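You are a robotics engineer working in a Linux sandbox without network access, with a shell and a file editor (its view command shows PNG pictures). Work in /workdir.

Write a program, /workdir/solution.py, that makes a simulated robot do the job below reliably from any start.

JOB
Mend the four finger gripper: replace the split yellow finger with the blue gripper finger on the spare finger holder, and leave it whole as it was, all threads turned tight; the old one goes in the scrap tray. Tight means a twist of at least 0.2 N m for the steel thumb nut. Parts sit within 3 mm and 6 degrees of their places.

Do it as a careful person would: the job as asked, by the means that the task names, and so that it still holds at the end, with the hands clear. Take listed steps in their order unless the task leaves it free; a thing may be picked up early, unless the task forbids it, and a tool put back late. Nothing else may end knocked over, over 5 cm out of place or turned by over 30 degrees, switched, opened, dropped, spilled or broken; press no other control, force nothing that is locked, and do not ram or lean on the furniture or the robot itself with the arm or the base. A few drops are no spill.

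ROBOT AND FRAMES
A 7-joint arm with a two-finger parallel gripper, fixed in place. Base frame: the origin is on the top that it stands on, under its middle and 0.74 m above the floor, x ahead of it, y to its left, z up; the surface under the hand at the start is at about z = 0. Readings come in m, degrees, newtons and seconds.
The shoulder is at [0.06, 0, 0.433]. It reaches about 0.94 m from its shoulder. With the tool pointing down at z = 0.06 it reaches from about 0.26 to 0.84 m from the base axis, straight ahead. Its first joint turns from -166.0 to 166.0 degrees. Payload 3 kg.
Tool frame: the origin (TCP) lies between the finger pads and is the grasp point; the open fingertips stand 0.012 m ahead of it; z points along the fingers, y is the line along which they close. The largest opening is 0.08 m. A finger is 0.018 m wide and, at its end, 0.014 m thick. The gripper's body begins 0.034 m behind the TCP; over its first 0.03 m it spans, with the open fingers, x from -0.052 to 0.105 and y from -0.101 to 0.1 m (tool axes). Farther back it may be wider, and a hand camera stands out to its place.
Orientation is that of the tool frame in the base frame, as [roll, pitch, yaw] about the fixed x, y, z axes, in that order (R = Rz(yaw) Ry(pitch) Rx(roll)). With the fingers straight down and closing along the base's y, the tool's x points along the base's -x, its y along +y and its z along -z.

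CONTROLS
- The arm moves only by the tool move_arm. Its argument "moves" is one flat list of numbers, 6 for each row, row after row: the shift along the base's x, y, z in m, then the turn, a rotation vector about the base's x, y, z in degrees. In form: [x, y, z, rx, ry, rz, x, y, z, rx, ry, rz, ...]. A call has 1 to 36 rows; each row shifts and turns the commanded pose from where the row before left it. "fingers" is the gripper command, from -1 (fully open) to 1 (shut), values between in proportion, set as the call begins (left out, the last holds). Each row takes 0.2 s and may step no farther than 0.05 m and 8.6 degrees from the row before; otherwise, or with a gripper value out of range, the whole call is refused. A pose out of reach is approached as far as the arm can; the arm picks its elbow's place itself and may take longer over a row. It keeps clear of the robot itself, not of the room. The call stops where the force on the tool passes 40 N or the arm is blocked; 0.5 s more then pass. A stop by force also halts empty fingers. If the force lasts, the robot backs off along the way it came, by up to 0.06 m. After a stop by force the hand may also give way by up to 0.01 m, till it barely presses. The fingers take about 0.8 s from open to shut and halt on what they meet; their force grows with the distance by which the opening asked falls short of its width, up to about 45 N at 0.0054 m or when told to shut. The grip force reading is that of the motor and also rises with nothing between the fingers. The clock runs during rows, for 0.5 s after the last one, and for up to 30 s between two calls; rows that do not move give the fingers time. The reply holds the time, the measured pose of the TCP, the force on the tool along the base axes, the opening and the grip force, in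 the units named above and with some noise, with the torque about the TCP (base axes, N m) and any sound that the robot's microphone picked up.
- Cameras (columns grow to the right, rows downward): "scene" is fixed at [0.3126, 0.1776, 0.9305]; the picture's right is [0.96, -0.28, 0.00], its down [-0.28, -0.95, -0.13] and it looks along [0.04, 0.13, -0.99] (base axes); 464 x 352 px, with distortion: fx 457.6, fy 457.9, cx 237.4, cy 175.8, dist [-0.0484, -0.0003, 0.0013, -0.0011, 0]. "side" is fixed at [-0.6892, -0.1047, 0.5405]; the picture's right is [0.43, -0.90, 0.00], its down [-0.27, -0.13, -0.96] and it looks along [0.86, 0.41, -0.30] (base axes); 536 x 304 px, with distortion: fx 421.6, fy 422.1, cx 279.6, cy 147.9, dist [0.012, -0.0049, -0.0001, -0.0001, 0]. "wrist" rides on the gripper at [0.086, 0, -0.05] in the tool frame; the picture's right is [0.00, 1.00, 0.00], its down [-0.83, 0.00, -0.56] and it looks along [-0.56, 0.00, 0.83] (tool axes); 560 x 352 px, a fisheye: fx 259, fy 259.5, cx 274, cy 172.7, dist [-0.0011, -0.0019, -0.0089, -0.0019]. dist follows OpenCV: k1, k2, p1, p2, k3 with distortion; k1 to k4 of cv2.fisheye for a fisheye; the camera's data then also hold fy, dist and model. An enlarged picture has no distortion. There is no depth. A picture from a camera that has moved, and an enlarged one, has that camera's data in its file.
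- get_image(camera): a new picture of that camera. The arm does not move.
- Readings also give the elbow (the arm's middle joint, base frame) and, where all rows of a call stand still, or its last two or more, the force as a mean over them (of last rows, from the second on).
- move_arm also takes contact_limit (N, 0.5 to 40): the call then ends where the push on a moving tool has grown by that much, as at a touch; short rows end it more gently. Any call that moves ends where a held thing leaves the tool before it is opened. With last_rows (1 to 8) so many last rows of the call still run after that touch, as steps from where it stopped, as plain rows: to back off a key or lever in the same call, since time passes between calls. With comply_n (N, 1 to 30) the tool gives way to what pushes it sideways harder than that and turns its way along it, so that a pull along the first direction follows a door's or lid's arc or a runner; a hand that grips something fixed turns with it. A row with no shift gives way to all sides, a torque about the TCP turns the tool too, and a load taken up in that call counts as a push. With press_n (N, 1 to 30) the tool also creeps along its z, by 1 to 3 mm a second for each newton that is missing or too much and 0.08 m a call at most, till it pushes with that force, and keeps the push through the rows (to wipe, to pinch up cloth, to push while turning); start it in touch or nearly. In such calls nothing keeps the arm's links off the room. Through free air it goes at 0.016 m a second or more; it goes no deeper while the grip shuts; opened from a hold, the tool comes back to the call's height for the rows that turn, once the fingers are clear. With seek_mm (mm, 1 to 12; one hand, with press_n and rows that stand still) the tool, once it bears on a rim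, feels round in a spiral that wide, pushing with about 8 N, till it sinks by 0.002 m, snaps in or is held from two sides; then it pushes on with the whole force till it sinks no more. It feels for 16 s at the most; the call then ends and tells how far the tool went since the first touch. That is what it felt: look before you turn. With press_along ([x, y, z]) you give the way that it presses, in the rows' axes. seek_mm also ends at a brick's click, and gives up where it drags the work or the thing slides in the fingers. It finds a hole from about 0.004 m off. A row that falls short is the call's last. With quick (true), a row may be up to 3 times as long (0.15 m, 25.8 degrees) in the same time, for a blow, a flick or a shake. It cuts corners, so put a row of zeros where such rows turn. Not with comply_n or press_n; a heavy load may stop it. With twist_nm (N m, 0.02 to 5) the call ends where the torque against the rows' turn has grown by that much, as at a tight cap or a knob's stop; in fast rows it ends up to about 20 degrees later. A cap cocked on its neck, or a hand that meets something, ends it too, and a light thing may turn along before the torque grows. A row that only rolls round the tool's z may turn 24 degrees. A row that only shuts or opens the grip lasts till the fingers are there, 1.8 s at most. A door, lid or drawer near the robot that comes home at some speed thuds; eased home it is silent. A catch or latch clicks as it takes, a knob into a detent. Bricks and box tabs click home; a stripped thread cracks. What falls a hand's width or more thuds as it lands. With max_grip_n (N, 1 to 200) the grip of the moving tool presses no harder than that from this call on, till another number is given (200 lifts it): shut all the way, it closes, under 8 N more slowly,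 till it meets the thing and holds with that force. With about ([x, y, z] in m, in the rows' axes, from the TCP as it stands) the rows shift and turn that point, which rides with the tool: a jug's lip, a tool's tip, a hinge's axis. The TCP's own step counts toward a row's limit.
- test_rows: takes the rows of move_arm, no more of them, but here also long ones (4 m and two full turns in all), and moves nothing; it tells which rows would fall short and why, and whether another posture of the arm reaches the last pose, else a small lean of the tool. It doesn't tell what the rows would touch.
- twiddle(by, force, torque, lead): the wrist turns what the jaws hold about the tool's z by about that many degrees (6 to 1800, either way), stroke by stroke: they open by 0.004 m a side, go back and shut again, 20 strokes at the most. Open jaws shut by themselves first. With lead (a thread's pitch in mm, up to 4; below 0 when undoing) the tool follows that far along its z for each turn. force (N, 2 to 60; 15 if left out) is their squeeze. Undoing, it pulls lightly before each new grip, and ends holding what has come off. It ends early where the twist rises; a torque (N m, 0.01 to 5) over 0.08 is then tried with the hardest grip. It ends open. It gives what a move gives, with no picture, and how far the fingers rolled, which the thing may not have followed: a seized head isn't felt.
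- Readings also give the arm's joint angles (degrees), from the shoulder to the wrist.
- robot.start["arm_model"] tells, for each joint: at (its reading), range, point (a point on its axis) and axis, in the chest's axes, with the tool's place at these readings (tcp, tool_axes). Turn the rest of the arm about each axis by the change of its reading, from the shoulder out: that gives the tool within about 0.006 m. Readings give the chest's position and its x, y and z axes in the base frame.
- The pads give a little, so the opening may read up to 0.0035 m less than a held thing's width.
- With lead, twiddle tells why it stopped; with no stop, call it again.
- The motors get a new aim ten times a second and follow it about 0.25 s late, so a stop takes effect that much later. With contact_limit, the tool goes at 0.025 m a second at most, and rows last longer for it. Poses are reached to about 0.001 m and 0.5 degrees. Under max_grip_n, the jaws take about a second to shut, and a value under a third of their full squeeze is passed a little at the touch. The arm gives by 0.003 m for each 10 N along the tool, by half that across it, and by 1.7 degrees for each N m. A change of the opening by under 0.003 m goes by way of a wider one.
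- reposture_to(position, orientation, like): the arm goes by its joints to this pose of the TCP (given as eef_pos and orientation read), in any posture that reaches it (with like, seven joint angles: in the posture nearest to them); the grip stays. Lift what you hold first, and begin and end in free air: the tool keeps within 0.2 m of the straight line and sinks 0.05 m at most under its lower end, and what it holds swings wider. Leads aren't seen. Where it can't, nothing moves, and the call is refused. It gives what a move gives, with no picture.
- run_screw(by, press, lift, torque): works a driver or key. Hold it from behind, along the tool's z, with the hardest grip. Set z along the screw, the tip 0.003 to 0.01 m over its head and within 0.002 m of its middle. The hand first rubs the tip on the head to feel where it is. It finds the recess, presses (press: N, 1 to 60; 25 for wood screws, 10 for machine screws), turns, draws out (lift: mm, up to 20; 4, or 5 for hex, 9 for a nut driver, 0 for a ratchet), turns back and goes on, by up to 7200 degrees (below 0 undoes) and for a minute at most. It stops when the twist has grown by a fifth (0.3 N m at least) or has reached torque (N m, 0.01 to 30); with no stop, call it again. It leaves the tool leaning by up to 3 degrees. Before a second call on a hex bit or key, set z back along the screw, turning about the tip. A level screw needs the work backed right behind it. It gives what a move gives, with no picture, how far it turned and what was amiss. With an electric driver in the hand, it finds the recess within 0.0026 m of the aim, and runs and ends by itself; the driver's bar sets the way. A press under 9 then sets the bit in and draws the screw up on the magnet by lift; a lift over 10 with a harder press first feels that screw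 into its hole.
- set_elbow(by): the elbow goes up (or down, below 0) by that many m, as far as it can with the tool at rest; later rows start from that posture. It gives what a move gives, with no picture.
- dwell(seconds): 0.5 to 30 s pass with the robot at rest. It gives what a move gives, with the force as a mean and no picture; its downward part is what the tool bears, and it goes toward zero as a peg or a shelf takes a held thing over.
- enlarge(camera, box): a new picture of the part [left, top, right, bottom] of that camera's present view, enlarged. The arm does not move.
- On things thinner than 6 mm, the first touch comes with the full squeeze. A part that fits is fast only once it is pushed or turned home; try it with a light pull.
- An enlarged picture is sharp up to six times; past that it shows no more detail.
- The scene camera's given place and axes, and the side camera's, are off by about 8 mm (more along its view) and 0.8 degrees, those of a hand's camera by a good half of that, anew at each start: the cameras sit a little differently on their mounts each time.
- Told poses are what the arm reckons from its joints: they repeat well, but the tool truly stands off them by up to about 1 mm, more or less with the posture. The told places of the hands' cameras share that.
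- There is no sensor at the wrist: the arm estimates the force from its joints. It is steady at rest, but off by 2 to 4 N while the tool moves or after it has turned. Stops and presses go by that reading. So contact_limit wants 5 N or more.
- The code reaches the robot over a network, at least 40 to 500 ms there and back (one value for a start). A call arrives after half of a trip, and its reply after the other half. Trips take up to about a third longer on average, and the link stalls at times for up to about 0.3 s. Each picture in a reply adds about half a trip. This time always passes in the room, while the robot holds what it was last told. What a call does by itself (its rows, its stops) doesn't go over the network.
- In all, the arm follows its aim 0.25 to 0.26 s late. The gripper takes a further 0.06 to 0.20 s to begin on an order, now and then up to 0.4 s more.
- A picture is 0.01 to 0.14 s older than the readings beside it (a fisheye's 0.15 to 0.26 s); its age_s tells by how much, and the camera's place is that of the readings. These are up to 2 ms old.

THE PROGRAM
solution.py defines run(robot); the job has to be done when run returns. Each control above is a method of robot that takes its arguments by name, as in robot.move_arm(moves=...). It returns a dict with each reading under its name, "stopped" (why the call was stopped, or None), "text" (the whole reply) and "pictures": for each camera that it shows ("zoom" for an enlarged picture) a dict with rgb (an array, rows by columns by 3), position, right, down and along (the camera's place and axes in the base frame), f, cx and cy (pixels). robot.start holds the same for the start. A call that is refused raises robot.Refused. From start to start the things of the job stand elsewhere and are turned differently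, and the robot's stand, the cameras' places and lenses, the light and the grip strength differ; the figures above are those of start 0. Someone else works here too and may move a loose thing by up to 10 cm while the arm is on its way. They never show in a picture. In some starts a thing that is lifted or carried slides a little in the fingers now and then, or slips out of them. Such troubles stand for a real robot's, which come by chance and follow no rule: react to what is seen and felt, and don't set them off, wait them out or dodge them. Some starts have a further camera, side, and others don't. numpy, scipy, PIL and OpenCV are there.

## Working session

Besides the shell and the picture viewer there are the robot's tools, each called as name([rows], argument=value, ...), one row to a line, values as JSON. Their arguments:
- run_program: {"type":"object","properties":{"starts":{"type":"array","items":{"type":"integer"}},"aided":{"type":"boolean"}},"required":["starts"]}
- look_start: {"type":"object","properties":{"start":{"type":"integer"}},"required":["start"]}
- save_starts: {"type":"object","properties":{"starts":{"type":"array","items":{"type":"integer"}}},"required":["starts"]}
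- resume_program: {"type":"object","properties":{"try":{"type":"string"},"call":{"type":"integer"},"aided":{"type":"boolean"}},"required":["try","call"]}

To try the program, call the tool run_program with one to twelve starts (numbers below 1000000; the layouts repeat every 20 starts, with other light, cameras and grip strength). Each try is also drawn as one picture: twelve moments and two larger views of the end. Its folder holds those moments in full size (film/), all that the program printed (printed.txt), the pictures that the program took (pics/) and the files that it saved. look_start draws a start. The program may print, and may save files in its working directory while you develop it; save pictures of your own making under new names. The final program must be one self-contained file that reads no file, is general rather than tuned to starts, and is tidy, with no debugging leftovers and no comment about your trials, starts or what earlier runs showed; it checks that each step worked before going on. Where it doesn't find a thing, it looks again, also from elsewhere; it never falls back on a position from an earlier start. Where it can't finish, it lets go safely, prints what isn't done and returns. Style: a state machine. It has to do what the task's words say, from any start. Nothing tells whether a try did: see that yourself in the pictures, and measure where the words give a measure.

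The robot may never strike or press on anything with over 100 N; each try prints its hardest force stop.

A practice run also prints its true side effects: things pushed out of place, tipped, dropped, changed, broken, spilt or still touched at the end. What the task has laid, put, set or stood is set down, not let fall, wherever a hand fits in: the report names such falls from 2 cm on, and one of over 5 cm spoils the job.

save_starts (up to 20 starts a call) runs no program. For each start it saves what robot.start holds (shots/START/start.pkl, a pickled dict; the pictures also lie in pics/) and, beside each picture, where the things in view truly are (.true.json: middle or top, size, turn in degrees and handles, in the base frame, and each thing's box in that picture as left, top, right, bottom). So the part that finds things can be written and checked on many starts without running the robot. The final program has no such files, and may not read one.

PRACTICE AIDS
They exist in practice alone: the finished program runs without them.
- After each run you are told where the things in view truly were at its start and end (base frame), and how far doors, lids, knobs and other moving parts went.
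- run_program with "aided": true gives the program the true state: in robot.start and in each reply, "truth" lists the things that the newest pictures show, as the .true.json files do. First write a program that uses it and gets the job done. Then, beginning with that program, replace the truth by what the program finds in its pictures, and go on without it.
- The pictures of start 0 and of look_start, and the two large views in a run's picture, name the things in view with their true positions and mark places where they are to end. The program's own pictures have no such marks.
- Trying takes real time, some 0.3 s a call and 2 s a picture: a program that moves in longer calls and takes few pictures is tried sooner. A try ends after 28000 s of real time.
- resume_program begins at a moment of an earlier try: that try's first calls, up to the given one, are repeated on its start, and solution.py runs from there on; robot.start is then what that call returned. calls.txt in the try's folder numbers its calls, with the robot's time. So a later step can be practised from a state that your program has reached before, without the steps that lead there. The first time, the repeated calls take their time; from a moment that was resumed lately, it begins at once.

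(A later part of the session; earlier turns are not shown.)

```bash
cd /workdir && cat src/55_arm.py src/60_pilot.py
```

```text
# ---------------------------------------------------------------- the robot

class Arm:
    """The robot's controls with its latest readings. `aim` is the pose that it was last told."""

    def __init__(self, robot):
        self.robot = robot
        self.note(robot.start)
        self.aim = self.tool
        self.wrist_picture = robot.start["pictures"]["wrist"]
        self.mount = inverse(self.tool) @ View(self.wrist_picture).frame
        self.steady = True

    def note(self, reply):
        self.tool = pose(reply["eef_pos"])
        self.tool[:3, :3] = Rotation.from_euler("xyz", reply["orientation"], degrees=True).as_matrix()
        self.joints, self.opening = np.array(reply["joint angles"], float), reply["opening"]
        self.force, self.torque = np.array(reply["wrist_force"]), np.array(reply["ft_torque"])
        self.steady = False

    def move(self, *poses, stride=0.025, swing=8.0, wait=0, **options):
        """Goes through the poses after `wait` rows at rest. True if a limit among the options ended the move."""
        rows = [np.zeros(6)] * wait
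        for step in along([self.aim, *poses], stride, swing):
            shift, turn = difference(self.aim, step)
            shift, turn = shift.round(4), turn.round(1)
            self.aim = pose(self.aim[:3, 3] + shift, turn) @ pose(-self.aim[:3, 3]) @ self.aim
            rows.append(np.r_[shift, turn])
        for first in range(0, len(rows), 36):
            reply = self.robot.move_arm(moves=np.ravel(rows[first:first + 36]).tolist(), **options)
            self.note(reply)
            if stop := reply["stopped"]:
                self.aim = self.tool
                if "left the tool" in stop:
                    raise Slipped("the part slipped out of the jaws")
                if "asked" not in stop:
                    raise Trouble(stop)
                return True
        return False

    def follow(self, way):
        """Goes along a way through free air."""
        self.aim = self.tool
        self.move(*way, way[-1])
        shift, turn = difference(self.tool, way[-1])
        if np.linalg.norm(shift) > 0.006 or np.linalg.norm(turn) > 3:
            self.aim = self.tool
            raise Trouble("the arm fell short of its aim")

    def settle(self, goal):
        """Comes down on the goal exactly. The arm ignores very small steps, so corrections ride on a bob."""
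        for _ in range(4):
            self.aim = self.tool
            self.move(raised(goal, 0.004), raised(goal, 0.004), goal, goal, stride=0.005, swing=3)
            shift, turn = difference(self.tool, goal)
            if np.abs(shift[:2]).max() < 0.00025 and np.abs(turn).max() < 0.25:
                break

    def feel(self, z, stride, limit=6.0):
        """Goes straight up or down to height z. False if something stays in the way."""
        for _ in range(5):
            before = self.tool[2, 3]
            if not self.move(at_height(self.aim, z), stride=stride, contact_limit=limit):
                return abs(self.tool[2, 3] - z) < 0.0012
            if abs(self.tool[2, 3] - before) < 0.001:
                break
            stride = min(stride, 0.001)
        return False

    def spread(self, opening):
        self.move(wait=1, fingers=float(np.clip(1 - opening / 0.04, -1, 1)))

    def shut(self, squeeze):
        self.move(wait=1, fingers=1.0, max_grip_n=squeeze)
        self.move(wait=3)

    def reposture(self, goal, joints):
        orientation = Rotation.from_matrix(goal[:3, :3]).as_euler("xyz", degrees=True)
        try:
            reply = self.robot.reposture_to(position=goal[:3, 3].tolist(), orientation=orientation.tolist(), like=joints.tolist())
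        except self.robot.Refused:
            return False
        self.note(reply)
        self.aim = self.tool
        if reply["stopped"]:
            raise (Slipped if "left the tool" in reply["stopped"] else Trouble)(reply["stopped"])
        return True

    def look(self, points=None, margin=0.0):
        """The wrist camera's view; if points are given, enlarged to show just them and a margin."""
        if not self.steady:
            self.note(self.robot.dwell(seconds=0.5))
            self.steady = True
        frame, screens = self.tool @ self.mount, jaws(self.tool, self.opening)
        if points is not None:
            wide = View(self.wrist_picture, frame)
            pixels = wide.project(points)
            half = max(40, int(np.ptp(pixels, axis=0).max() / 2 + margin * wide.scale(points.mean(0))))
            if half < 150:
                middle = np.clip((pixels.min(0) + pixels.max(0)).astype(int) // 2, half, wide.size - half)
                reply = self.robot.enlarge(camera="wrist", box=np.r_[middle - half, middle + half].tolist())
                return View(reply["pictures"]["zoom"], frame, screens)
        return View(self.robot.get_image(camera="wrist")["pictures"]["wrist"], frame, screens)

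    def facing(self, point, yaw, lean, distance):
        """The tool's pose at which the wrist camera faces the point from this distance."""
        tool = hand_pose((0, 0, 0), yaw, lean)
        return pose(point - apply(tool @ self.mount, (0, 0, distance))) @ tool


# ---------------------------------------------------------------- finding ways

SHOULDER = np.array([0.06, 0.0])
POST = np.array([-0.17, 0.175])
HIGH = 0.34       # the hand is above everything on the bench
LOW = 0.115       # the hand and its load are above any loose part
EASE = 6.0        # degrees that a joint keeps from its limits


def arc(start, goal, spin):
    """Poses from start to goal that go round the robot, turning by a further `spin` degrees."""
    ends = [complex(*(end[:2, 3] - SHOULDER)) for end in (start, goal)]
    shift, turn = difference(start, goal)
    count = int(max(np.linalg.norm(shift) / 0.018, np.linalg.norm(turn + spin * UP) / 6)) + 1
    steps = []
    for share in np.arange(count + 1) / count:
        point = ends[0] * (ends[1] / ends[0]) ** share
        step = yawed(spin * share) @ pose(turn=turn * share) @ start
        step[:3, 3] = (*(SHOULDER + (point.real, point.imag)), start[2, 3] + shift[2] * share)
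        steps.append(step)
    return steps


class Pilot:
    """Knows what stands on the bench, and takes the hand from place to place clear of it."""

    def __init__(self, arm, start):
        self.arm, self.model = arm, Kinematics(start)
        self.fixtures, self.parts = [(STAND, SAME)], []
        self.leaflet = None
        self.held, self.grasp = None, None      # the part in the jaws and its pose in the tool frame

    def things(self, *but):
        known = [part for part in self.parts if not part.lost and part is not self.held and part not in but]
        return self.fixtures + [(part.shape, part.place) for part in known]

    def gap(self, points, *but):
        """Distance from the points to the nearest thing, up to 3 cm."""
        things = self.things(*but) + ([] if self.leaflet is None else [(LEAFLET, self.leaflet)])
        return min(shape.gap(apply(inverse(place), points)) for shape, place in things)

    def hand(self, tool, opening):
        """Points on the palm and on the jaws."""
        return apply(tool, PALM.cloud(0.007)), np.vstack([apply(place, JAW.cloud(0.004)) for _, place in jaws(tool, opening)])

    def tightness(self, tool, opening, *but):
        """From 0 to 1, how tight the room is for the hand to come straight down to this pose; None if there is none."""
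        palm, tips = self.hand(tool, opening)
        least = palm[:, 2].min()
        if tips[:, 2].min() < 0.0005:
            return None
        for rise in (0, 0.015, 0.03, 0.05, 0.07, 0.09, 0.12):
            least = min(least, self.gap(palm + rise * UP, *but))
            if least < 0.0015 or self.gap(tips + (rise + 0.002) * UP, *but) < 0.002:
                return None
        return max(0.0, 1 - least / 0.02) ** 2

    def is_free(self, tool, load, *but):
        """Whether the hand may pass here with its load, a part and its pose in the tool frame."""
        points = self.hand(tool, self.arm.opening + 0.02)
        if load:
            points += (apply(tool @ load[1], load[0].shape.cloud(0.005)),)
            but += (load[0],)
        points = np.vstack(points)
        return points[:, 2].min() > (HIGH - 0.045 if self.leaflet is None else LOW) and self.gap(points, *but) > 0.011

    @property
    def load(self):
        return self.held and (self.held, self.grasp)

    def route(self, start, goal, load, spin=0):
        """The lowest free way: straight up or down, across, and straight to the goal."""
        for z in np.arange(min(start[2, 3], goal[2, 3]), HIGH + 0.1, 0.012):
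            steps = arc(at_height(start, z), at_height(goal, z), spin)
            if all(self.is_free(step, load) for step in steps[len(steps) // 2:] + steps[:len(steps) // 2]):
                return [steps[0], *steps, steps[-1], goal]
        raise Trouble("there is no free way")

    def link_room(self, joints):
        """How far elbow and wrist keep from the robot's post and from the wall behind the leaflet, on the scale of EASE."""
        points = self.model.forward(joints)[1][:, 2:]
        room = np.linalg.norm(points[..., :2] - POST, axis=2).min(1) - 0.08
        if self.leaflet is not None:
            room = np.minimum(room, apply(inverse(self.leaflet), points)[..., 1].min(1) + 0.09)
        return 250 * room

    def ease(self, joints, poses):
        """For each posture, how well it keeps from limits, sudden swings and the wall while the tool follows the poses."""
        ease = np.full(len(joints), 99.0)
        for step in along(poses, 0.02, 6.5):
            if not (ease > 0).any():
                break
            moved, reached = self.model.solve(joints, step, 3)
            ease = np.minimum.reduce([ease, self.model.margin(moved), np.where(reached, 99, -99),
                                      25 - np.abs(moved - joints).max(1), self.link_room(moved)])
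            joints = moved
        return ease

    def direct_way(self, goal, onward):
        """A way to the goal, from which the arm can go on through `onward`, without a change of posture."""
        tool, joints = self.arm.tool, self.arm.joints[None]
        turn, needed = difference(tool, goal)[1][2], np.clip(self.ease(joints, [tool, tool])[0] - 1, 0, EASE)
        for spin in (0, -360 * np.sign(turn))[:1 + (abs(turn) > 60)]:
            way = self.route(tool, goal, self.load, spin)
            if self.ease(joints, [tool, *way, *onward])[0] > needed:
                return way
        return None

    def can_swing(self, start, end, sag=0.0):
        """Whether arm and hand stay free as the joints go straight from start to end, also if the hand sags."""
        line = np.linspace(start, end, int(np.abs(end - start).max() / 6) + 12)[1:-1]
        return self.link_room(line).min() > -5 and all(self.is_free(raised(tool, -sag), self.load) for tool in self.model.forward(line)[0])

    def lifted(self, joints):
        """A posture near this one, and freely reached from it, that has the hand high up. None if there is none."""
        here = self.model.tool_at(joints)[:3, 3]
        if here[2] > HIGH - 0.02:
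            return joints
        tries = np.random.default_rng(0).normal(joints, (8, 25, 8, 15, 8, 20, 1), (3000, 7))
        tries = tries[(self.model.margin(tries) > EASE) & (self.link_room(tries) > EASE)]
        points = self.model.forward(tries)[0][:, :3, 3]
        order = np.argsort(np.linalg.norm(points - here, axis=1) + 0.001 * np.linalg.norm(tries - joints, axis=1))
        return next((high for high in tries[order][points[order, 2] > HIGH - 0.015][:8] if self.can_swing(joints, high)), None)

    def postures_for(self, goal, onward):
        """Postures at the goal from which the arm can go on through `onward`, the best first."""
        postures = self.model.postures(goal)
        ease = self.ease(postures, [goal, goal, *onward])
        order = np.argsort(0.01 * np.abs(postures - self.arm.joints).max(1) + 0.05 * np.abs(postures[:, 2]) - np.minimum(ease, 18))
        return postures[order][ease[order] > EASE]

    def change_posture(self, goal, onward):
        """Goes to the goal by the joints, over two high postures, into one that suits `onward`. False if there is none."""
        arm = self.arm
        for joints in self.postures_for(goal, onward)[:20]:
            if not self.is_free(arm.tool, self.load):
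                arm.follow(self.route(arm.tool, arm.tool, self.load)[:1])
            top, over = self.lifted(arm.joints), self.lifted(joints)
            if top is not None and over is not None and self.can_swing(top, over, 0.04):
                if all(np.abs(step - arm.joints).max() < 5 or arm.reposture(self.model.tool_at(step), step) for step in (top, over, joints)):
                    arm.follow([goal])
                    return True
        return False

    def go(self, choices):
        """Goes to the first of the choices (cost, goal, onward poses, ...) that the arm can manage, and returns that choice.

        A change of posture counts as a further cost.
        """
        tries = [(choice[0] + extra, extra, choice) for choice in choices for extra in (0.0, 1.2)]
        for _, reposture, choice in sorted(tries, key=HEAD):
            if reposture:
                if self.change_posture(*choice[1:3]):
                    return choice
            elif way := self.direct_way(*choice[1:3]):
                self.arm.follow(way)
                return choice
        raise Trouble("the arm has no way to get there")

    def go_to_see(self, point, distance, leans, earlier=(), thing=None):
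        """Takes the camera to where it has a clear view of the point, from another side than in the earlier views."""
        choices = []
        target = point + 0.012 * np.vstack([np.eye(3), -np.eye(3)[:2]])
        present = heading(self.arm.tool[:3, 0])
        for turn, lean in product((0, 35, -35, 70, -70, 105, -105, 140, -140, 180), leans):
            for further in np.arange(0, 0.3, 0.025):
                tool = self.arm.facing(point, present + turn, lean, distance + further)
                if self.is_free(tool, self.load):
                    view = View(self.arm.wrist_picture, tool @ self.arm.mount)
                    screens = self.things(thing) + ([(self.held.shape, tool @ self.grasp)] if self.held else [])
                    likeness = max([unit(point - view.eye) @ unit(point - other.eye) for other in earlier], default=0)
                    cost = 2 * view.hidden(target, screens, 0).mean() + 8 * max(0, likeness - 0.8) + abs(turn) / 200 + 5 * further
                    choices.append((cost, tool, ()))
                    break
        self.go(choices)
```

```bash
cd /workdir && cat src/65_eyes.py src/70_plans.py
```

```text
# ---------------------------------------------------------------- seeing the parts

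class Eyes:
    """Keeps the places of the parts up to date, with the wrist camera."""

    def __init__(self, arm, pilot):
        self.arm, self.pilot = arm, pilot
        self.base = self.table_shade = self.map = None

    def overview(self, point, turn=0.0):
        """A wide view from high above the point, or from the nearest place that the arm reaches."""
        outward = point[:2] - SHOULDER
        point = np.r_[SHOULDER + unit(outward) * np.clip(np.linalg.norm(outward), 0.33, 0.62), 0]
        self.pilot.go([(abs(extra) / 90, self.arm.facing(point, heading(-outward) + turn + extra, 25, 0.45), ())
                       for extra in (0, 40, -40, 90, -90, 180)])
        return self.arm.look()

    def find_base(self):
        """Rough pose of the gripper and its split finger's slot, as the wrist camera sees them from above."""
        robot = self.arm.robot
        views = [View(picture) for picture in robot.start["pictures"].values()]
        for azimuth in (0, 60, -60, 120, -120, None):
            score, base, _ = max(map(find_gripper, views), key=HEAD)
            if score > 0.55:
                view = self.overview(base[:3, 3])
                score, base, split = find_gripper(view)
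                if score > 0.7:
                    return base, split, view
            if azimuth is not None:
                views = [self.overview(apply(yawed(azimuth), (0.5, 0, 0))), View(robot.get_image(camera="scene")["pictures"]["scene"])]
        raise Trouble("the gripper to be mended is nowhere to be seen")

    def map_bench(self, base, first):
        """Finds the table's shade, its bare places and the leaflet."""
        views = [first] + [self.overview(apply(base, (x, y, 0)), turn) for x, y, turn in
                           ((0.16, 0.08, -25), (0.1, -0.05, 20), (-0.12, -0.04, 0), (-0.1, 0.1, -25))]
        ring = apply(base, level(np.vstack([circle(radius, count=90) for radius in (0.12, 0.14, 0.16)]), 0))
        shades = np.vstack([sample(view.shades, view.project(ring)) for view in views])
        company = (np.linalg.norm(shades[:, None] - shades[None], axis=2) < 0.04)
        self.table_shade = np.median(shades[company[company.sum(1).argmax()]], 0)
        self.map = TableMap(base)
        for view in views:
            self.map.add(view, colours(view, self.table_shade)["table"])
        self.pilot.leaflet = self.map.leaflet()
        return views

    def calibrate(self, base, group):
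        """Exact pose of the gripper, and with it the true mount of the wrist camera, from views of the group all round."""
        views, centre = [], apply(base, (0, 0, 0.08))
        for lean in (35, 0, 20, 5):
            self.pilot.go_to_see(centre, 0.22, (lean,), views)
            views.append(self.arm.look())
        for doubt, camera_doubt in (((0.008, 0.008, 0.002, 0, 0, 4), (0.005, 0.8)), ((0.002, 0.002, 0.001, 0, 0, 1), (0.002, 0.4))):
            base, support = fit(group, base, views, doubt, camera_doubt=camera_doubt)
        if support < 0.55:
            raise Trouble("the gripper does not look as it should")
        self.arm.mount = inverse(self.arm.tool) @ views[-1].frame
        self.base = base

    def matcher(self, view, part):
        """The part's colour in the view, leaving out where something else may hide it or be taken for it."""
        masks, scale = colours(view, self.table_shade), view.scale(self.base[:3, 3] + BODY_Z * UP)
        known = [other for other in self.pilot.parts if other is not part and other is not self.pilot.held and not other.lost]
        alike = [(other.shape, other.place) for other in known if other.shape in (part.shape, FINGER)
                 or other.kind.colour == part.kind.colour and other.kind is not RETAINER]
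        held = [(self.pilot.held.shape, self.arm.tool @ self.pilot.grasp)] if self.pilot.held else []
        colour, skip = masks[part.kind.colour], view.paint(alike + held + view.screens, 1 + 0.002 * scale)
        if part.kind.colour == "blue":
            skip |= view.paint([(PORT, self.base)], 2)
        if part.kind.colour == "plain":
            plate = view.paint([(PLATE, other.place) for other in known if other.kind is RETAINER])
            skip |= view.paint([(BODY, self.base)], 2) & ~plate | grown(plate, 2) & grown(~plate, 2)
            colour = np.where(plate, (colour | masks["table"]) & highlights(view, 0.035 * scale), colour)
        return Match(view, part.shape, colour, skip)

    def watch(self, view):
        """Marks those loose parts as lost in whose place the view shows bare table. True if all are still there."""
        table = colours(view, self.table_shade)["table"]
        self.map.add(view, table)
        for part in self.pilot.parts:
            if not part.lost and part is not self.pilot.held and part.shape.bottom(part.place) < 0.02:
                if view.shows(view.project(part.shape.middle(part.place)), 10):
                    inside = ~grown(~view.paint([(part.shape, part.place)]), 2)
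                    part.lost = inside.sum() > 20 and table[inside].mean() > 0.35
        return not any(part.lost for part in self.pilot.parts)

    def resting(self, part, pixels):
        """All poses in which the part could rest with its middle at these pixels, each in its view."""
        places = []
        for support, (rest, period) in product((0.0, TRAY_FLOOR, 0.008, BODY_Z, 0.08), part.kind.rests):
            height = support + part.shape.middle(rest)[2] - part.shape.bottom(rest)
            middle = np.mean([view.spot(pixel, height) for view, pixel in pixels], 0)
            if abs(self.support_under(part, middle) - support) < 0.002 and STAND.gap(middle[None]) > 0:
                turned = [yawed(yaw) @ rest for yaw in np.arange(0, max(period, 1), 15)]
                places += [pose(middle - part.shape.middle(rest)) @ rest for rest in turned]
        return places

    def support_under(self, part, point):
        """Height of what lies beneath the point."""
        tops = [0.0]
        for shape, place in self.pilot.things(part):
            top = {BODY: BODY_Z, PLATE: 0.004, TRAY: TRAY_FLOOR}.get(shape)
            if top and shape.gap(np.r_[apply(inverse(place), point)[:2], top - 0.001][None]) < 0:
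                tops.append(place[2, 3] + top)
        return max(tops)

    def sightings(self, view, part):
        """Points at which the view shows a patch like the part, the likeliest first."""
        match, found = self.matcher(view, part), []
        mask = ndimage.binary_opening(match.colour & match.judged) & view.shows(np.dstack(np.indices(view.size[::-1])[::-1]))
        for pixel, area in blobs(mask, 12)[:30]:
            point = view.spot(pixel, 0.02)
            size = np.sqrt(area) / view.scale(point) / np.linalg.norm(np.subtract(*part.shape.extent))
            if 0.12 < size < 1 and np.linalg.norm(point[:2] - SHOULDER) < 0.85 and apply(inverse(self.pilot.leaflet), point)[1] > -0.01:
                score, place = max(((match(place), place) for place in self.resting(part, [(view, pixel)])), key=HEAD, default=(0, None))
                if score > 0.25:
                    found.append(((0 if part.place is None else apart(place, part.place)) - score, part.shape.middle(place)))
        return [point for _, point in sorted(found, key=HEAD)]

    def examine(self, part, point):
        """Looks at the point from two sides. True if the part lies there, in whatever way; its place is then known."""
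        size, views = np.linalg.norm(np.subtract(*part.shape.extent)) / 2, []
        for _ in range(2):
            self.pilot.go_to_see(point, 0.17 + size, (0, 20), views, part)
            views.append(self.arm.look(point[None], 1.2 * size + 0.025))
        score, place = self.recognise(part, point, views)
        if score > 1.0:
            part.place, part.lost = place, False
        return not part.lost

    def guesses(self, part, point, matches):
        """Poses that the part may have near the point: resting in any way on its patch, or on the way to its seat."""
        pixels = []
        for match in matches:
            patches = blobs(ndimage.binary_opening(match.colour & match.judged, iterations=2), 30)[:4]
            if patches:
                near = match.view.project(point)
                pixels.append((match.view, max(patches, key=lambda patch: np.sqrt(patch[1]) - np.linalg.norm(patch[0] - near))[0]))
        guesses = self.resting(part, pixels) if pixels else []
        if part.seat is not None and np.linalg.norm(point[:2] - part.seat[:2, 3]) < 0.04:
            for rise, pitch in product(np.arange(0, part.kind.entries[0], 0.005), (0,) if part.round else (0, -6, 6, -12, 12)):
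                guesses.append(raised(part.seat, rise) @ pose(turn=(0, pitch, 0)))
        return guesses

    def recognise(self, part, point, views):
        """Score (up to 2) and pose of the best match of the part's colour and edges in the views."""
        matches = [self.matcher(view, part) for view in views]

        def colour_score(place):
            return np.mean([match(place) for match in matches])

        scored = sorted(((colour_score(place), place) for place in self.guesses(part, point, matches)), key=lambda entry: -entry[0])
        best = (0.0, None)
        for score, place in scored[:14]:
            if score < max(0.15, scored[0][0] - 0.25):
                break
            place = climb(colour_score, place, 0.003, 0)[1]
            loose = 6 if part.shape.bottom(place) > 0.02 else 1.5
            place, support = fit([(part.shape, SAME)], place, views, (0.003, 0.003, 0.0005 * loose, loose, loose, 9), self.pilot.things(part))
            best = max(best, (support + colour_score(place), place), key=HEAD)
        return best

    def confirm(self, part):
        """A close look at a part near its known place. True if it is there; the place is then corrected."""
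        view = self.arm.look(apply(part.place, part.shape.vertices), 0.015)
        doubt = (0.003, 0.003, 0, 0, 0, 4)
        if part.mounted:
            doubt = (0.0005, 0.0005, 0.003, 0.3, 0.3, 0) if part.round else (0.001, 0.001, 0.002, 1, 1, 2)
        place, support = fit([(part.shape, SAME)], part.place, [view], doubt, self.pilot.things(part))
        match = self.matcher(view, part)(place)
        part.lost = support < 0.35 or support + match < 0.9
        if not part.lost:
            part.place = place
        return not part.lost

    def locate_in_hand(self, view):
        """Corrects the pose of the held part in the jaws."""
        part, tool = self.pilot.held, self.arm.tool
        screens = [(shape, inverse(tool) @ place) for shape, place in self.pilot.things()]
        for doubt in ((0.002, 0.0007, 0.002, 1.5, 4, 2), (0.005, 0.001, 0.006, 3, 14, 4)):
            shift, support = fit([(part.shape, self.pilot.grasp)], SAME, [view.relative_to(tool)], doubt, screens)
            if support > 0.5:
                self.pilot.grasp = shift @ self.pilot.grasp
                return
        raise Trouble(f"the {part.name} does not sit in the jaws as it should")

    def locate_seat(self, view):
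        """The held part's seat, as this view shows the gripper."""
        part = self.pilot.held
        group = [(shape, place) for shape, place in self.pilot.things() if shape in (BODY, STUD, PLATE) and place[2, 3] + shape.extent[1][2] > 0.05]
        screens = [thing for thing in self.pilot.things() if not any(thing[1] is place for _, place in group)]
        group = [(shape, inverse(part.seat) @ place) for shape, place in group]
        seat, support = fit(group, part.seat, [view], (0.002, 0.002, 0.0007, 0, 0, 0.7), screens + [(part.shape, self.arm.tool @ self.pilot.grasp)])
        if support < 0.4:
            raise Trouble(f"the seat of the {part.name} does not look as it should")
        return seat


# ---------------------------------------------------------------- choosing grips and places

SLACK = 0.014     # by how much the jaws open wider than a part
SWEEP = 30.0      # degrees that the hand turns a nut to either side


def levelled(place):
    """Upright, by the least turn."""
    axis = np.cross(place[:3, 2], UP)
    return pose(place[:3, 3], unit(axis) * tilt_of(place)) @ pose(-place[:3, 3]) @ place


def tip_depth(lean):
    """How far the jaws reach below the grasp point."""
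    return 0.012 * np.cos(np.radians(lean)) + 0.009 * abs(np.sin(np.radians(lean)))


class Planner:
    """Lists ways to grip a part and to put it down, each with a cost, the cheapest first."""

    def __init__(self, pilot, eyes, tray):
        self.pilot, self.eyes, self.tray = pilot, eyes, tray
        self.kept = None        # place on the table that is kept free for the plate

    def keep_room_for(self, plate):
        for _, tool, width in self.grips(plate, False):
            grasp = inverse(tool) @ plate.place
            for _, place in islice(self.on_table(plate, tool, grasp, width), 20):
                put = place @ inverse(grasp)
                if len(self.pilot.postures_for(raised(put, 0.12), [put])):
                    self.kept = place
                    return

    def inward(self, part):
        """The hand's yaw at a stud: with the camera over the gripper, the palm leans clear of its fingers."""
        return heading(self.eyes.base[:3, 3] - part.seat[:3, 3])

    def above(self, tool, load, least):
        """The pose over `tool`, at least `least` higher, at which hand and load are above all loose parts."""
        lowest = min(points[:, 2].min() for points in self.pilot.hand(tool, 0))
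        if load:
            lowest = min(lowest, load[0].shape.bottom(tool @ load[1]))
        return raised(tool, max(least, LOW + 0.004 - lowest))

    def sweep(self, part, tool):
        """The poses that the hand goes through if it turns the part here."""
        at_stud = part.kind is THUMB_NUT and apart(tool, part.seat) < 0.015
        return [tool, spun(tool, SWEEP), spun(tool, -SWEEP), tool] if at_stud else [tool]

    def tightness(self, part, tool, width, *but):
        """The tightest of the hand's poses when it works on the part here; None if there is no room."""
        tight = self.pilot.tightness(tool, width + SLACK, *but)
        for step in along(self.sweep(part, tool)[:3], 1, 5) if tight is not None else ():
            if self.pilot.gap(self.pilot.hand(step, 0)[0], *but) < 0.0035:
                return None
        return tight

    def grips(self, part, to_turn_over):
        """Cost, tool pose and width of each free grip on the part."""
        place, options = part.place, []
        cloud = apply(place, part.shape.cloud(0.005))
        usual = self.inward(part) if part.round else heading(SHOULDER - place[:2, 3])
        for point, closing, width, cost in part.kind.holds:
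            centre = apply(place, point)
            bottom = cloud[np.linalg.norm(cloud[:, :2] - centre[:2], axis=1) < 0.02, 2].min()
            if closing is None and abs(place[2, 2]) > 0.8:
                yaws = usual + np.arange(0, 360, 180 if part.mounted else 22.5)
            else:
                line = unit(np.cross(place[:3, 2], UP)) if closing is None else place[:3, :3] @ closing
                yaws = heading(line) + np.array((90, -90) if abs(line[2]) < 0.4 else ())
            for yaw, lean in product(yaws, (-26, -15, 35, 46) if to_turn_over else (part.kind.lean, part.kind.lean + 10, 38, 0, -part.kind.lean)):
                tool = hand_pose((*centre[:2], max(centre[2] + part.kind.rise * (not to_turn_over), bottom + 0.0012 + tip_depth(lean))), yaw, lean)
                behind = not to_turn_over and (part.shape.middle(place) - centre)[:2] @ tool[:2, 0] < -0.03
                awkward = 0 if to_turn_over else abs(abs(lean) - part.kind.lean) / 15 + 0.5 * (lean < 0) + 2 * behind
                options.append((cost + awkward + abs(wrap(yaw - usual)) / 120, tool, width))
        for cost, tool, width in sorted(options, key=HEAD):
            tight = self.tightness(part, tool, width, part if to_turn_over else None)
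            if tight is not None and len(self.pilot.postures_for(self.above(tool, None, 0.05), self.sweep(part, tool))):
                yield cost + tight, tool, width

    def with_room(self, part, grasp, width, options, gap):
        """Those of the options (cost, place) at which the part keeps `gap` from other things and the hand has room."""
        for cost, place in sorted(options, key=HEAD):
            if gap and self.pilot.gap(apply(raised(place, 0.005), part.shape.cloud(0.005)), part) < gap:
                continue
            if (tight := self.tightness(part, place @ inverse(grasp), width, part)) is not None:
                yield cost + tight, place

    def on_seat(self, part, tool, grasp, width):
        if tilt_of(tool @ grasp) > 30:
            return []
        options = [(0.0, part.seat)]
        if part.round:
            turn = self.inward(part) - heading((part.seat @ inverse(grasp))[:3, 0])
            options = [(extra / 180, spun(part.seat, turn + extra)) for extra in (0, 180)]
        return self.with_room(part, grasp, width, options, 0)

    def in_tray(self, part, tool, grasp, width):
        options, held = [], tool @ grasp
        for spin in range(-180, 180, 30):
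            place = spun(levelled(held) if tilt_of(held) < 30 else held, spin)
            place = pose(self.tray.place[:3, 3] - part.shape.middle(place)) @ place
            options.append((abs(spin) / 90, raised(place, TRAY_FLOOR - part.shape.bottom(place))))
        return self.with_room(part, grasp, width, options, 0.004)

    def on_table(self, part, tool, grasp, width):
        """Places on the bare table near by. A part that lies wrongly comes to rest one quarter turn nearer to upright."""
        held = tool @ grasp
        rest = self.turned_over(part, tool, grasp, width) if tilt_of(held) > 30 else levelled(held)
        if rest is None:
            return []
        if tilt_of(held) <= 30:
            rest = raised(rest, -part.shape.bottom(rest))
        steps = np.arange(-0.4, 0.41, 0.02)
        spots = apply(self.eyes.base, [(x, y, 0) for x in steps for y in steps])
        costs = 7 * np.linalg.norm(spots[:, :2] - held[:2, 3], axis=1)
        costs += 12 * np.maximum(0, 0.12 - np.linalg.norm(spots - self.tray.place[:3, 3], axis=1))
        if part.shape is FINGER:
            costs += 30 * np.maximum(0, 0.18 - np.linalg.norm(spots - self.eyes.base[:3, 3], axis=1))
        if self.kept is not None and part.kind is not RETAINER:
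            costs += 5 * (np.abs(apply(inverse(self.kept), spots)[:, :2]) < (0.14, 0.085)).all(1)
        options = []
        for spin in (0, 30, -30, 60, -60, 90, -90):
            place = pose((*-rest[:2, 3], 0)) @ spun(rest, spin)
            room = self.eyes.map.room(apply(place, part.shape.vertices[::3]) + spots[:, None]).min(1)
            reach = np.linalg.norm(spots[:, :2] + (place @ inverse(grasp))[:2, 3] - SHOULDER, axis=1)
            total = costs + abs(spin) / 90 + 30 * np.maximum(0, 0.05 - room) + 15 * np.maximum(0, np.abs(reach - 0.5) - 0.12)
            options += [(total[i], pose(spots[i]) @ place) for i in np.flatnonzero((room > 0.012) & (np.abs(reach - 0.52) < 0.24))]
        return self.with_room(part, grasp, width, options, 0.02)

    def turned_over(self, part, tool, grasp, width):
        """The pose just over the table from which the part, let go, settles a quarter turn nearer to upright."""
        wanted = 90 if tilt_of(tool @ grasp) > 135 else 0
        lean = np.degrees(np.arctan2(tool[2, 0], -tool[2, 2]))
        options = []
        for new_lean in range(-60, 81, 2):
            turned = tool @ pose(turn=(0, new_lean - lean, 0))
            short = abs(tilt_of(turned @ grasp) - wanted)
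            palm, tips = self.pilot.hand(turned, width + SLACK)
            bottom = part.shape.bottom(turned @ grasp)
            floor = min(bottom, palm[:, 2].min() - 0.0035, tips[:, 2].min() - 0.001)
            if short < (3 if part.shape is FINGER else 20 if wanted == 0 else 14) and bottom - floor < 0.007:
                options.append((short + 1500 * (bottom - floor), raised(turned @ grasp, -floor)))
        return min(options, key=HEAD, default=(0, None))[1]
```

```bash
cd /workdir && cat src/80_job.py dev/shim.py build.py
```

```text
# ---------------------------------------------------------------- the job

THREAD = 0.0075                     # length over which a nut runs on its stud
LEAD = 0.00125 * 2 * SWEEP / 360    # how far it runs in one stroke
NUDGES = [(0, 0), (0, 0), *circle(0.0006, count=4), *circle(0.0011, count=6)]


class Job:
    """The state machine. Each state is a method that returns the next one."""

    def __init__(self, robot):
        self.arm = Arm(robot)
        self.pilot = Pilot(self.arm, robot.start)
        self.eyes = Eyes(self.arm, self.pilot)
        self.tray = Part("scrap tray", SCRAP_TRAY, lost=True)
        self.planner = Planner(self.pilot, self.eyes, self.tray)
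        self.parts, self.views = [], []     # the gripper's parts in the order of assembly; wide views not yet out of date
        self.scrap = self.due = self.part = self.width = self.target = None
        self.setbacks = 0

    def run(self, state):
        while state:
            try:
                state = state()
            except Trouble as trouble:
                print(f"{state.__name__}: {trouble}")
                if isinstance(trouble, Slipped):
                    self.forget_held()
                self.setbacks += 1
                state = None if state == self.give_up else self.recover if self.setbacks < 25 else self.give_up

    def done(self, part):
        if part.lost or part is self.pilot.held:
            return False
        if part is self.scrap:
            inside = apply(inverse(self.tray.place) @ part.place, part.shape.vertices)
            return (np.abs(inside[:, :2]) < (0.074, 0.054)).all() and inside[:, 2].min() < 0.01
        return part.seated and (part.tight or part.kind is not THUMB_NUT)

    def forget_held(self):
        if part := self.pilot.held:
            part.place, part.lost, self.pilot.held = self.arm.tool @ self.pilot.grasp, True, None

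    def landings(self, part, tool, grasp, width):
        """Cost and pose of the places where the part could go next, and the state that puts it there."""
        if part is self.scrap:
            yield from ((cost, place, self.set_down) for cost, place in self.planner.in_tray(part, tool, grasp, width))
        elif part is self.due:
            yield from ((cost, place, self.insert) for cost, place in self.planner.on_seat(part, tool, grasp, width))
        yield from ((cost + 3, place, self.set_down) for cost, place in self.planner.on_table(part, tool, grasp, width))

    def headroom(self, part, place):
        """How far the part has to rise from this place to be free."""
        over_seat = apart(place, part.seat) < 0.015 and place[2, 3] > 0.05
        return max(0.015, part.seat[2, 3] + part.kind.entries[0] + 0.012 - place[2, 3]) if over_seat else 0.015

    # States

    def survey(self):
        """Finds the gripper, the leaflet behind it and the bare table."""
        self.pilot.fixtures, self.pilot.parts, self.pilot.leaflet = [(STAND, SAME)], [], None
        base, split, view = self.eyes.find_base()
        self.views = self.eyes.map_bench(base, view)
        near, far = sorted(STUDS, key=lambda stud: np.linalg.norm(apply(base, (*stud, 0))[:2] - SHOULDER))
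        self.scrap = Part("split yellow finger", YELLOW_FINGER, 0, slot_pose(split))
        spare = Part("spare blue finger", BLUE_FINGER, 0, slot_pose(split), lost=True)
        parts = [self.scrap, spare, *(Part("blue finger", BLUE_FINGER, 0, slot_pose(slot)) for slot in SLOTS if slot != split),
                 Part("retainer plate", RETAINER, 1, pose((0, 0, PLATE_Z))),
                 Part("far spacer", RED_SPACER, 2, pose((*far, SPACER_Z))), Part("near spacer", RED_SPACER, 2, pose((*near, SPACER_Z))),
                 Part("near thumb nut", THUMB_NUT, 3, pose((*near, NUT_Z)), threaded=True),
                 Part("far thumb nut", THUMB_NUT, 3, pose((*far, NUT_Z)), threaded=True)]
        group = [(BODY, SAME)] + [(part.shape, part.seat) for part in parts if part is not spare]
        self.pilot.fixtures = [(STAND, SAME)] + [(shape, base @ place) for shape, place in group]
        self.eyes.calibrate(base, group)
        base = self.eyes.base
        for part in parts:
            part.seat = base @ part.seat
            part.place = None if part.lost else part.seat
        self.pilot.fixtures = [(STAND, SAME), (BODY, base)] + [(STUD, base @ pose((*stud, 0))) for stud in STUDS]
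        self.parts, self.pilot.parts = parts, [self.tray, *parts]
        return self.choose

    def choose(self):
        """Decides what comes next: the lowest part that is not in order, or first whatever holds it down."""
        if any(part.lost for part in self.pilot.parts):
            return self.search
        self.views = []
        if self.planner.kept is None:
            self.planner.keep_room_for(next(part for part in self.parts if part.kind is RETAINER))
        self.due = next((part for part in self.parts if not self.done(part)), None)
        if self.pilot.held:
            return self.carry
        if self.due is None:
            return self.inspect
        covered = self.due.mounted or self.due is not self.scrap
        self.part = next((part for part in self.parts[::-1] if covered and part.layer > self.due.layer and part.mounted), self.due)
        self.part.tries += 1
        return self.reach if self.part.tries < 14 else self.give_up

    def search(self):
        """Looks for a lost part, first where it was and then all round."""
        part = next(part for part in self.pilot.parts if part.lost)
        centre = (self.eyes.base if part.place is None else part.place)[:3, 3]
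        tour = [(centre, 0), (centre, 60), *((apply(self.eyes.base, (*offset, 0)), 0) for offset in circle(0.2, count=6))]
        tried = []
        for stop in [*self.views, *tour]:
            view = stop if isinstance(stop, View) else self.eyes.overview(*stop)
            points = [part.shape.middle(part.seat)] * bool(part.mounted) + self.eyes.sightings(view, part)[:3]
            for point in points:
                if sum(np.linalg.norm(point - other) < 0.02 for other in tried) < 2:
                    tried.append(point)
                    if self.eyes.examine(part, point):
                        return self.choose
        print(f"The {part.name} is nowhere to be found.")
        return self.give_up

    def reach(self):
        """Takes the open jaws round the part, by a grip from which it can also be put where it has to go."""
        part, planner, choices = self.part, self.planner, []
        to_turn_over = tilt_of(part.place) > 30 and part is not self.scrap
        for cost, tool, width in islice(planner.grips(part, to_turn_over), 24 if to_turn_over else 5):
            grasp = inverse(tool) @ part.place
            lifted = planner.above(tool, (part, grasp), self.headroom(part, part.place))
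            hover, here = planner.above(tool, None, 0.05), [*planner.sweep(part, tool), lifted]
            for rank, (extra, place, _) in enumerate(islice(self.landings(part, tool, grasp, width), 3)):
                put = place @ inverse(grasp)
                top = max(lifted[2, 3], planner.above(put, (part, grasp), self.headroom(part, place))[2, 3])
                there = [*arc(at_height(tool, top), at_height(put, top), 0), *planner.sweep(part, put)]
                choices.append((cost + extra, hover, here + there, grasp, width))
                if rank == 0:
                    choices.append((cost + extra + 1.5, hover, here, grasp, width))
        *_, grasp, self.width = self.pilot.go(choices)
        self.arm.spread(self.width + SLACK)
        if not (self.eyes.watch(self.arm.look()) and self.eyes.confirm(part)):
            return self.choose
        tool = self.gripping(part, grasp)
        self.arm.follow([at_height(tool, self.arm.tool[2, 3]), raised(tool, 0.032)])
        if not self.arm.feel(tool[2, 3], 0.003):
            part.lost = True
            raise Trouble(f"the jaws met something on their way round the {part.name}")
        if part.kind is THUMB_NUT and part.mounted and part is self.due:
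            return self.tighten
        return self.loosen if part.threaded else self.lift

    def gripping(self, part, grasp):
        """The tool's pose for the grip on the part as it is now seen, with the jaws' closing line level."""
        tool, hover = part.place @ inverse(grasp), self.arm.aim
        turn = 0 if part.round and abs(part.place[2, 2]) > 0.8 else wrap(heading(tool[:3, 1]) - heading(hover[:3, 1]))
        return pose(tool[:3, 3] - hover[:3, 3]) @ spun(hover, turn)

    def stroke(self, middle, way, **limits):
        """Turns the nut by one stroke, anticlockwise for way 1. True if a limit ended it."""
        self.arm.move(spun(middle, -way * SWEEP), wait=1, fingers=1 - (self.width + 0.009) / 0.04)
        stopped = self.arm.move(spun(middle, way * SWEEP), wait=1, fingers=1.0, max_grip_n=self.part.kind.squeeze, **limits)
        if abs(self.arm.opening - self.width) > 0.004:
            self.part.lost = True
            raise Trouble(f"the {self.part.name} is not between the jaws")
        return stopped

    def follows_pull(self):
        """Whether the gripped nut follows a light pull. If it doesn't, the hand lets up again."""
        start, z = self.arm.aim, self.arm.tool[2, 3]
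        self.arm.move(raised(start, 0.0025), raised(start, 0.0025))
        if self.arm.tool[2, 3] - z > 0.0015:
            return True
        self.arm.move(start)
        return False

    def loosen(self):
        """Undoes a nut until it comes off the end of its stud."""
        nut, middle = self.part, self.arm.aim
        nut.tight, left = False, nut.seat[2, 3] + THREAD - nut.place[2, 3]
        for rise in np.arange(1, 70) * LEAD:
            self.stroke(raised(middle, min(rise, left)), 1)
            if rise > left - 0.0005 and self.follows_pull():
                nut.threaded, nut.place = False, at_height(nut.place, nut.place[2, 3] + self.arm.tool[2, 3] - middle[2, 3])
                return self.lift
        nut.lost = True
        raise Trouble(f"the {nut.name} does not come loose")

    def lift(self):
        """Grips the part and draws it straight up until it is free."""
        part, arm = self.part, self.arm
        arm.shut(part.kind.squeeze)
        if abs(arm.opening - self.width) > 0.004:
            part.lost = True
            raise Trouble(f"the {part.name} is not between the jaws")
        grasp = inverse(arm.tool) @ part.place
        self.pilot.held, self.pilot.grasp = part, grasp
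        if not arm.feel(arm.tool[2, 3] + self.headroom(part, part.place), 0.004, limit=10):
            part.threaded = part.kind is THUMB_NUT and part.mounted
            self.forget_held()
            raise Trouble(f"the {part.name} does not come free")
        return self.carry

    def carry(self):
        """Takes the held part over its next place, and checks that all is as expected there."""
        part, arm, pilot, choices = self.pilot.held, self.arm, self.pilot, []
        for cost, place, state in islice(self.landings(part, arm.tool, pilot.grasp, self.width), 12):
            put = place @ inverse(pilot.grasp)
            choices.append((cost, self.planner.above(put, pilot.load, self.headroom(part, place) + 0.005), self.planner.sweep(part, put), place, state))
        *_, self.target, state = pilot.go(choices)
        if abs(arm.opening - self.width) > 0.005:
            raise Slipped(f"the {part.name} is no longer between the jaws")
        if not self.eyes.watch(arm.look()) or part is self.scrap and not self.eyes.confirm(self.tray):
            return self.choose
        return state

    def held_outline(self):
        return apply(self.arm.tool @ self.pilot.grasp, self.pilot.held.shape.vertices)

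    def set_down(self):
        """Lowers the held part until the table or the tray takes it."""
        part, arm = self.pilot.held, self.arm
        self.eyes.locate_in_hand(arm.look(self.held_outline(), 0.012))
        put = self.target @ inverse(self.pilot.grasp)
        hovers = part is not self.scrap and (part.shape.bottom(self.target) > 0.001 or tilt_of(self.target) > 2)
        arm.follow([at_height(put, arm.tool[2, 3]), raised(put, 0.03)])
        if arm.feel(put[2, 3] + 0.004, 0.003) and arm.feel(put[2, 3] - 0.006 * (not hovers), 0.001) and not hovers:
            raise Trouble(f"nothing takes the weight of the {part.name}")
        if arm.tool[2, 3] > put[2, 3] + 0.005:
            raise Trouble(f"something is in the way of the {part.name}")
        part.place, part.lost = self.target, hovers
        return self.release

    def insert(self):
        """Lowers the held part to its seat, lining it up by sight at each place where it has to find its way in."""
        part, arm, eyes = self.pilot.held, self.arm, self.eyes
        spin = difference(part.seat, self.target)[1][2]
        for entry in part.kind.entries:
            for nudge in NUDGES:
                put = spun(part.seat, spin) @ inverse(self.pilot.grasp)
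                if not arm.feel(put[2, 3] + entry + 0.016, 0.004, limit=8):
                    raise Trouble(f"the {part.name} is caught")
                view = arm.look(np.vstack([self.held_outline(), apply(part.seat, part.shape.vertices)]), 0.012)
                eyes.locate_in_hand(view)
                put = spun(eyes.locate_seat(view), spin) @ inverse(self.pilot.grasp)
                arm.settle(pose((*nudge, entry + 0.003)) @ put)
                if arm.feel(put[2, 3] + entry - 0.0035, 0.001):
                    break
            else:
                raise Trouble(f"the {part.name} does not go in")
        rest = put[2, 3] + THREAD * (part.kind is THUMB_NUT)
        if arm.tool[2, 3] < rest + 0.006 or arm.feel(rest + 0.003, 0.002):
            arm.feel(rest - 0.004, 0.001)
        if arm.tool[2, 3] > rest + 0.002:
            raise Trouble(f"the {part.name} does not go down to its seat")
        part.place = raised(spun(part.seat, spin), rest - put[2, 3])
        return self.tighten if part.kind is THUMB_NUT else self.release

    def tighten(self):
        return self.release

    def release(self):
        """Lets go, rises and looks whether the part stands as it should."""
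        part, arm = self.part, self.arm
        self.pilot.held = None
        arm.spread(self.width + SLACK)
        if not arm.feel(arm.tool[2, 3] + 0.03, 0.004, limit=8):
            raise Trouble("the hand is caught")
        arm.follow([self.planner.above(arm.tool, None, 0.03)])
        if not part.lost:
            self.eyes.confirm(part)
        return self.choose

    def recover(self):
        """Backs straight out after a setback."""
        arm = self.arm
        if not self.pilot.held:
            arm.spread(max(arm.opening, (self.width or 0) + SLACK))
        arm.feel(max(arm.tool[2, 3] + 0.01, 0.21), 0.004, limit=12)
        return self.choose if self.parts else self.survey

    def inspect(self):
        """A last look at all parts from two sides."""
        return self.finish

    def finish(self):
        self.arm.follow([at_height(self.arm.tool, max(self.arm.tool[2, 3], 0.28))])
        print("Done: the spare finger is in, both nuts are tight and the split finger is in the scrap tray.")

    def give_up(self):
        print("Not done:", ", ".join(part.name for part in self.parts if not self.done(part)) or "the whole job")


def run(robot):
    job = Job(robot)
    job.run(job.survey)


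# ======== development shim
import pickle, time, base64, traceback, sys
np.set_printoptions(precision=4,suppress=True,linewidth=200)
class Proxy:
    def __init__(s,r): s.__dict__.update(r=r,n=0,t=0,last=None,pic=0,truth={},log=open('moves.txt','w'))
    def __getattr__(s,k):
        a=getattr(s.r,k)
        if k in('start','Refused'): return a
        def f(**kw):
            r=a(**kw); s.__dict__['n']+=1
            for t in r.get('truth') or []: pass
            if r.get('truth'): s.__dict__['truth']=r['truth']
            if 't' in r and 'eef_pos' in r:
                s.__dict__['t']=r['t']; s.__dict__['last']=r
                snd=[x for x in r['text'].split('\n') if 'sound' in x or 'hear' in x or 'micro' in x]
                print(s.n,r['t'],k,len(kw.get('moves',[]))//6,{a:b for a,b in kw.items() if a not in('moves','like')},r['eef_pos'],r['orientation'],'F',r['wrist_force'],'T',r['ft_torque'],'op',r['opening'],r['grasp_force'],'j',r['joint angles'],(r['stopped'] or '')[:70],snd or '',file=s.log,flush=True)
                if snd: print('   sound',s.n,snd)
            return r
        return f
def mm(x): return np.round(np.asarray(x)*1000,1)
def show(P): return '%s yaw %.1f tilt %.1f'%(mm(P[:3,3]),heading(P[:3,0]),tilt_of(P))
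PX=None; SAVE=[]
_look=Arm.look
def look(self,*a,**k):
    v=_look(self,*a,**k); v.tool=self.tool; v.n=PX.n; v.opening=self.opening
    if KEEP: pickle.dump(dict(v.__dict__,screens=None),open('v%04d.pkl'%PX.n,'wb'))
    return v
Arm.look=look
_fit=fit
def fit(parts,place,views,doubt,screens=(),camera_doubt=(0,0)):
    P,q=_fit(parts,place,views,doubt,screens,camera_doubt); who=sys._getframe(1).f_code.co_name
    if who!='recognise':
        c=parts[0][1][:3,3] if who=='locate_in_hand' else np.zeros(3)
        print('   fit',who,[v.n for v in views],'q %.2f'%q,mm(apply(P,c)-apply(place,c)),np.round(difference(place,P)[1],1))
    return P,q
_rec=Eyes.recognise
def rec(self,part,point,views):
    q,P=_rec(self,part,point,views); print('   recognise',part.name,[v.n for v in views],mm(point),'%.2f'%q,P is not None and show(P)); return q,P
Eyes.recognise=rec
_rep=Arm.reposture
def rep(self,goal,j):
    r=_rep(self,goal,j); print('   reposture',j.round(),r); return r
Arm.reposture=rep
def snapshot(job,name):
    def enc(o):
        if isinstance(o,Shape): return ('G',next(k for k,v in globals().items() if v is o))
        if isinstance(o,Kind): return ('G',next(k for k,v in globals().items() if v is o))
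        if isinstance(o,(list,tuple)): return ('L' if isinstance(o,list) else 'T',[enc(x) for x in o])
        if isinstance(o,Proxy): return ('R',)
        if isinstance(o,View): return ('V',None)
        if isinstance(o,TableMap): return ('M',o.base,o.votes.astype(np.float16))
        if isinstance(o,(Job,Arm,Pilot,Eyes,Planner,Part,Kinematics)):
            if id(o) in seen: return ('S',id(o))
            seen.add(id(o)); return ('O',type(o).__name__,id(o),{k:enc(v) for k,v in o.__dict__.items() if k!='views'})
        if isinstance(o,dict) and 'rgb' in o: return ('V',dict(o,rgb=np.zeros(o['rgb'].shape[:2]+(1,),bool)))
        return ('V',o)
    seen=set(); import zlib; open('s%04d_%s.snap'%(PX.n,name),'wb').write(zlib.compress(pickle.dumps(enc(job))))
def restore(data):
    import zlib; made={}
    def dec(e):
        k=e[0]
        if k=='G': return globals()[e[1]]
        if k in'LT': return (list if k=='L' else tuple)(dec(x) for x in e[1])
        if k=='R': return PX
        if k=='V': return e[1]
        if k=='M': m=TableMap(e[1]); m.votes=e[2].astype(float); return m
        if k=='S': return made[e[1]]
        o=object.__new__(globals()[e[1]]); made[e[2]]=o
        for a,b in e[3].items(): o.__dict__[a]=dec(b)
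        return o
    j=dec(pickle.loads(zlib.decompress(data))); j.views=[]; return j
class Halt(Exception): pass
def traced(name):
    f=getattr(Job,name)
    def g(self):
        snapshot(self,name)
        p=self.part
        if name not in('choose',): print('[%d t%.0f cpu%.0f] %s %s'%(PX.n,PX.t,time.process_time(),name,(p.name if p and name not in('search','inspect','finish') else '')), ('-> '+show(self.target)) if name in('set_down','insert') else '')
        if HALT(self,name): raise Halt()
        return f(self)
    g.__name__=name; setattr(Job,name,g)
for n in 'survey choose search reach loosen lift carry set_down insert tighten release recover inspect finish give_up'.split(): traced(n)
def run(robot):
    global PX
    PX=Proxy(robot)
    try:
        if SNAP:
            job=restore(base64.b64decode(SNAP)); PX.__dict__['n']=SNAP_N; PATCH(job); job.run(getattr(job,SNAP_STATE))
        else:
            job=Job(PX); job.run(job.survey)
    except Halt: print('halted')
    except Exception: traceback.print_exc(file=sys.stdout)
KEEP=True; SNAP=None
HALT=lambda job,name: False
PATCH=lambda job: None
"""build.py [final] | [extra=file] [snap=path] [code=...]"""
import sys,glob,base64,os
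s=''.join(open(f).read() for f in sorted(glob.glob('src/*.py')))
a=dict(x.split('=',1) if '=' in x else (x,1) for x in sys.argv[1:])
if 'final' not in a:
    s+=open('dev/shim.py').read()
    if 'snap' in a:
        f=glob.glob(a['snap']+'*.snap'); f.sort(key=os.path.getmtime); f=f[-1]; n,st=os.path.basename(f)[1:-5].split('_',1)
        s+='SNAP=%r; SNAP_N=%d; SNAP_STATE=%r\n'%(base64.b64encode(open(f,'rb').read()).decode(),int(n),st); print(f,int(n),st)
    if 'extra' in a: s+=open(a['extra']).read()
    if 'code' in a: s+=a['code']+'\n'
open('solution.py','w').write(s); compile(s,'solution.py','exec')
```

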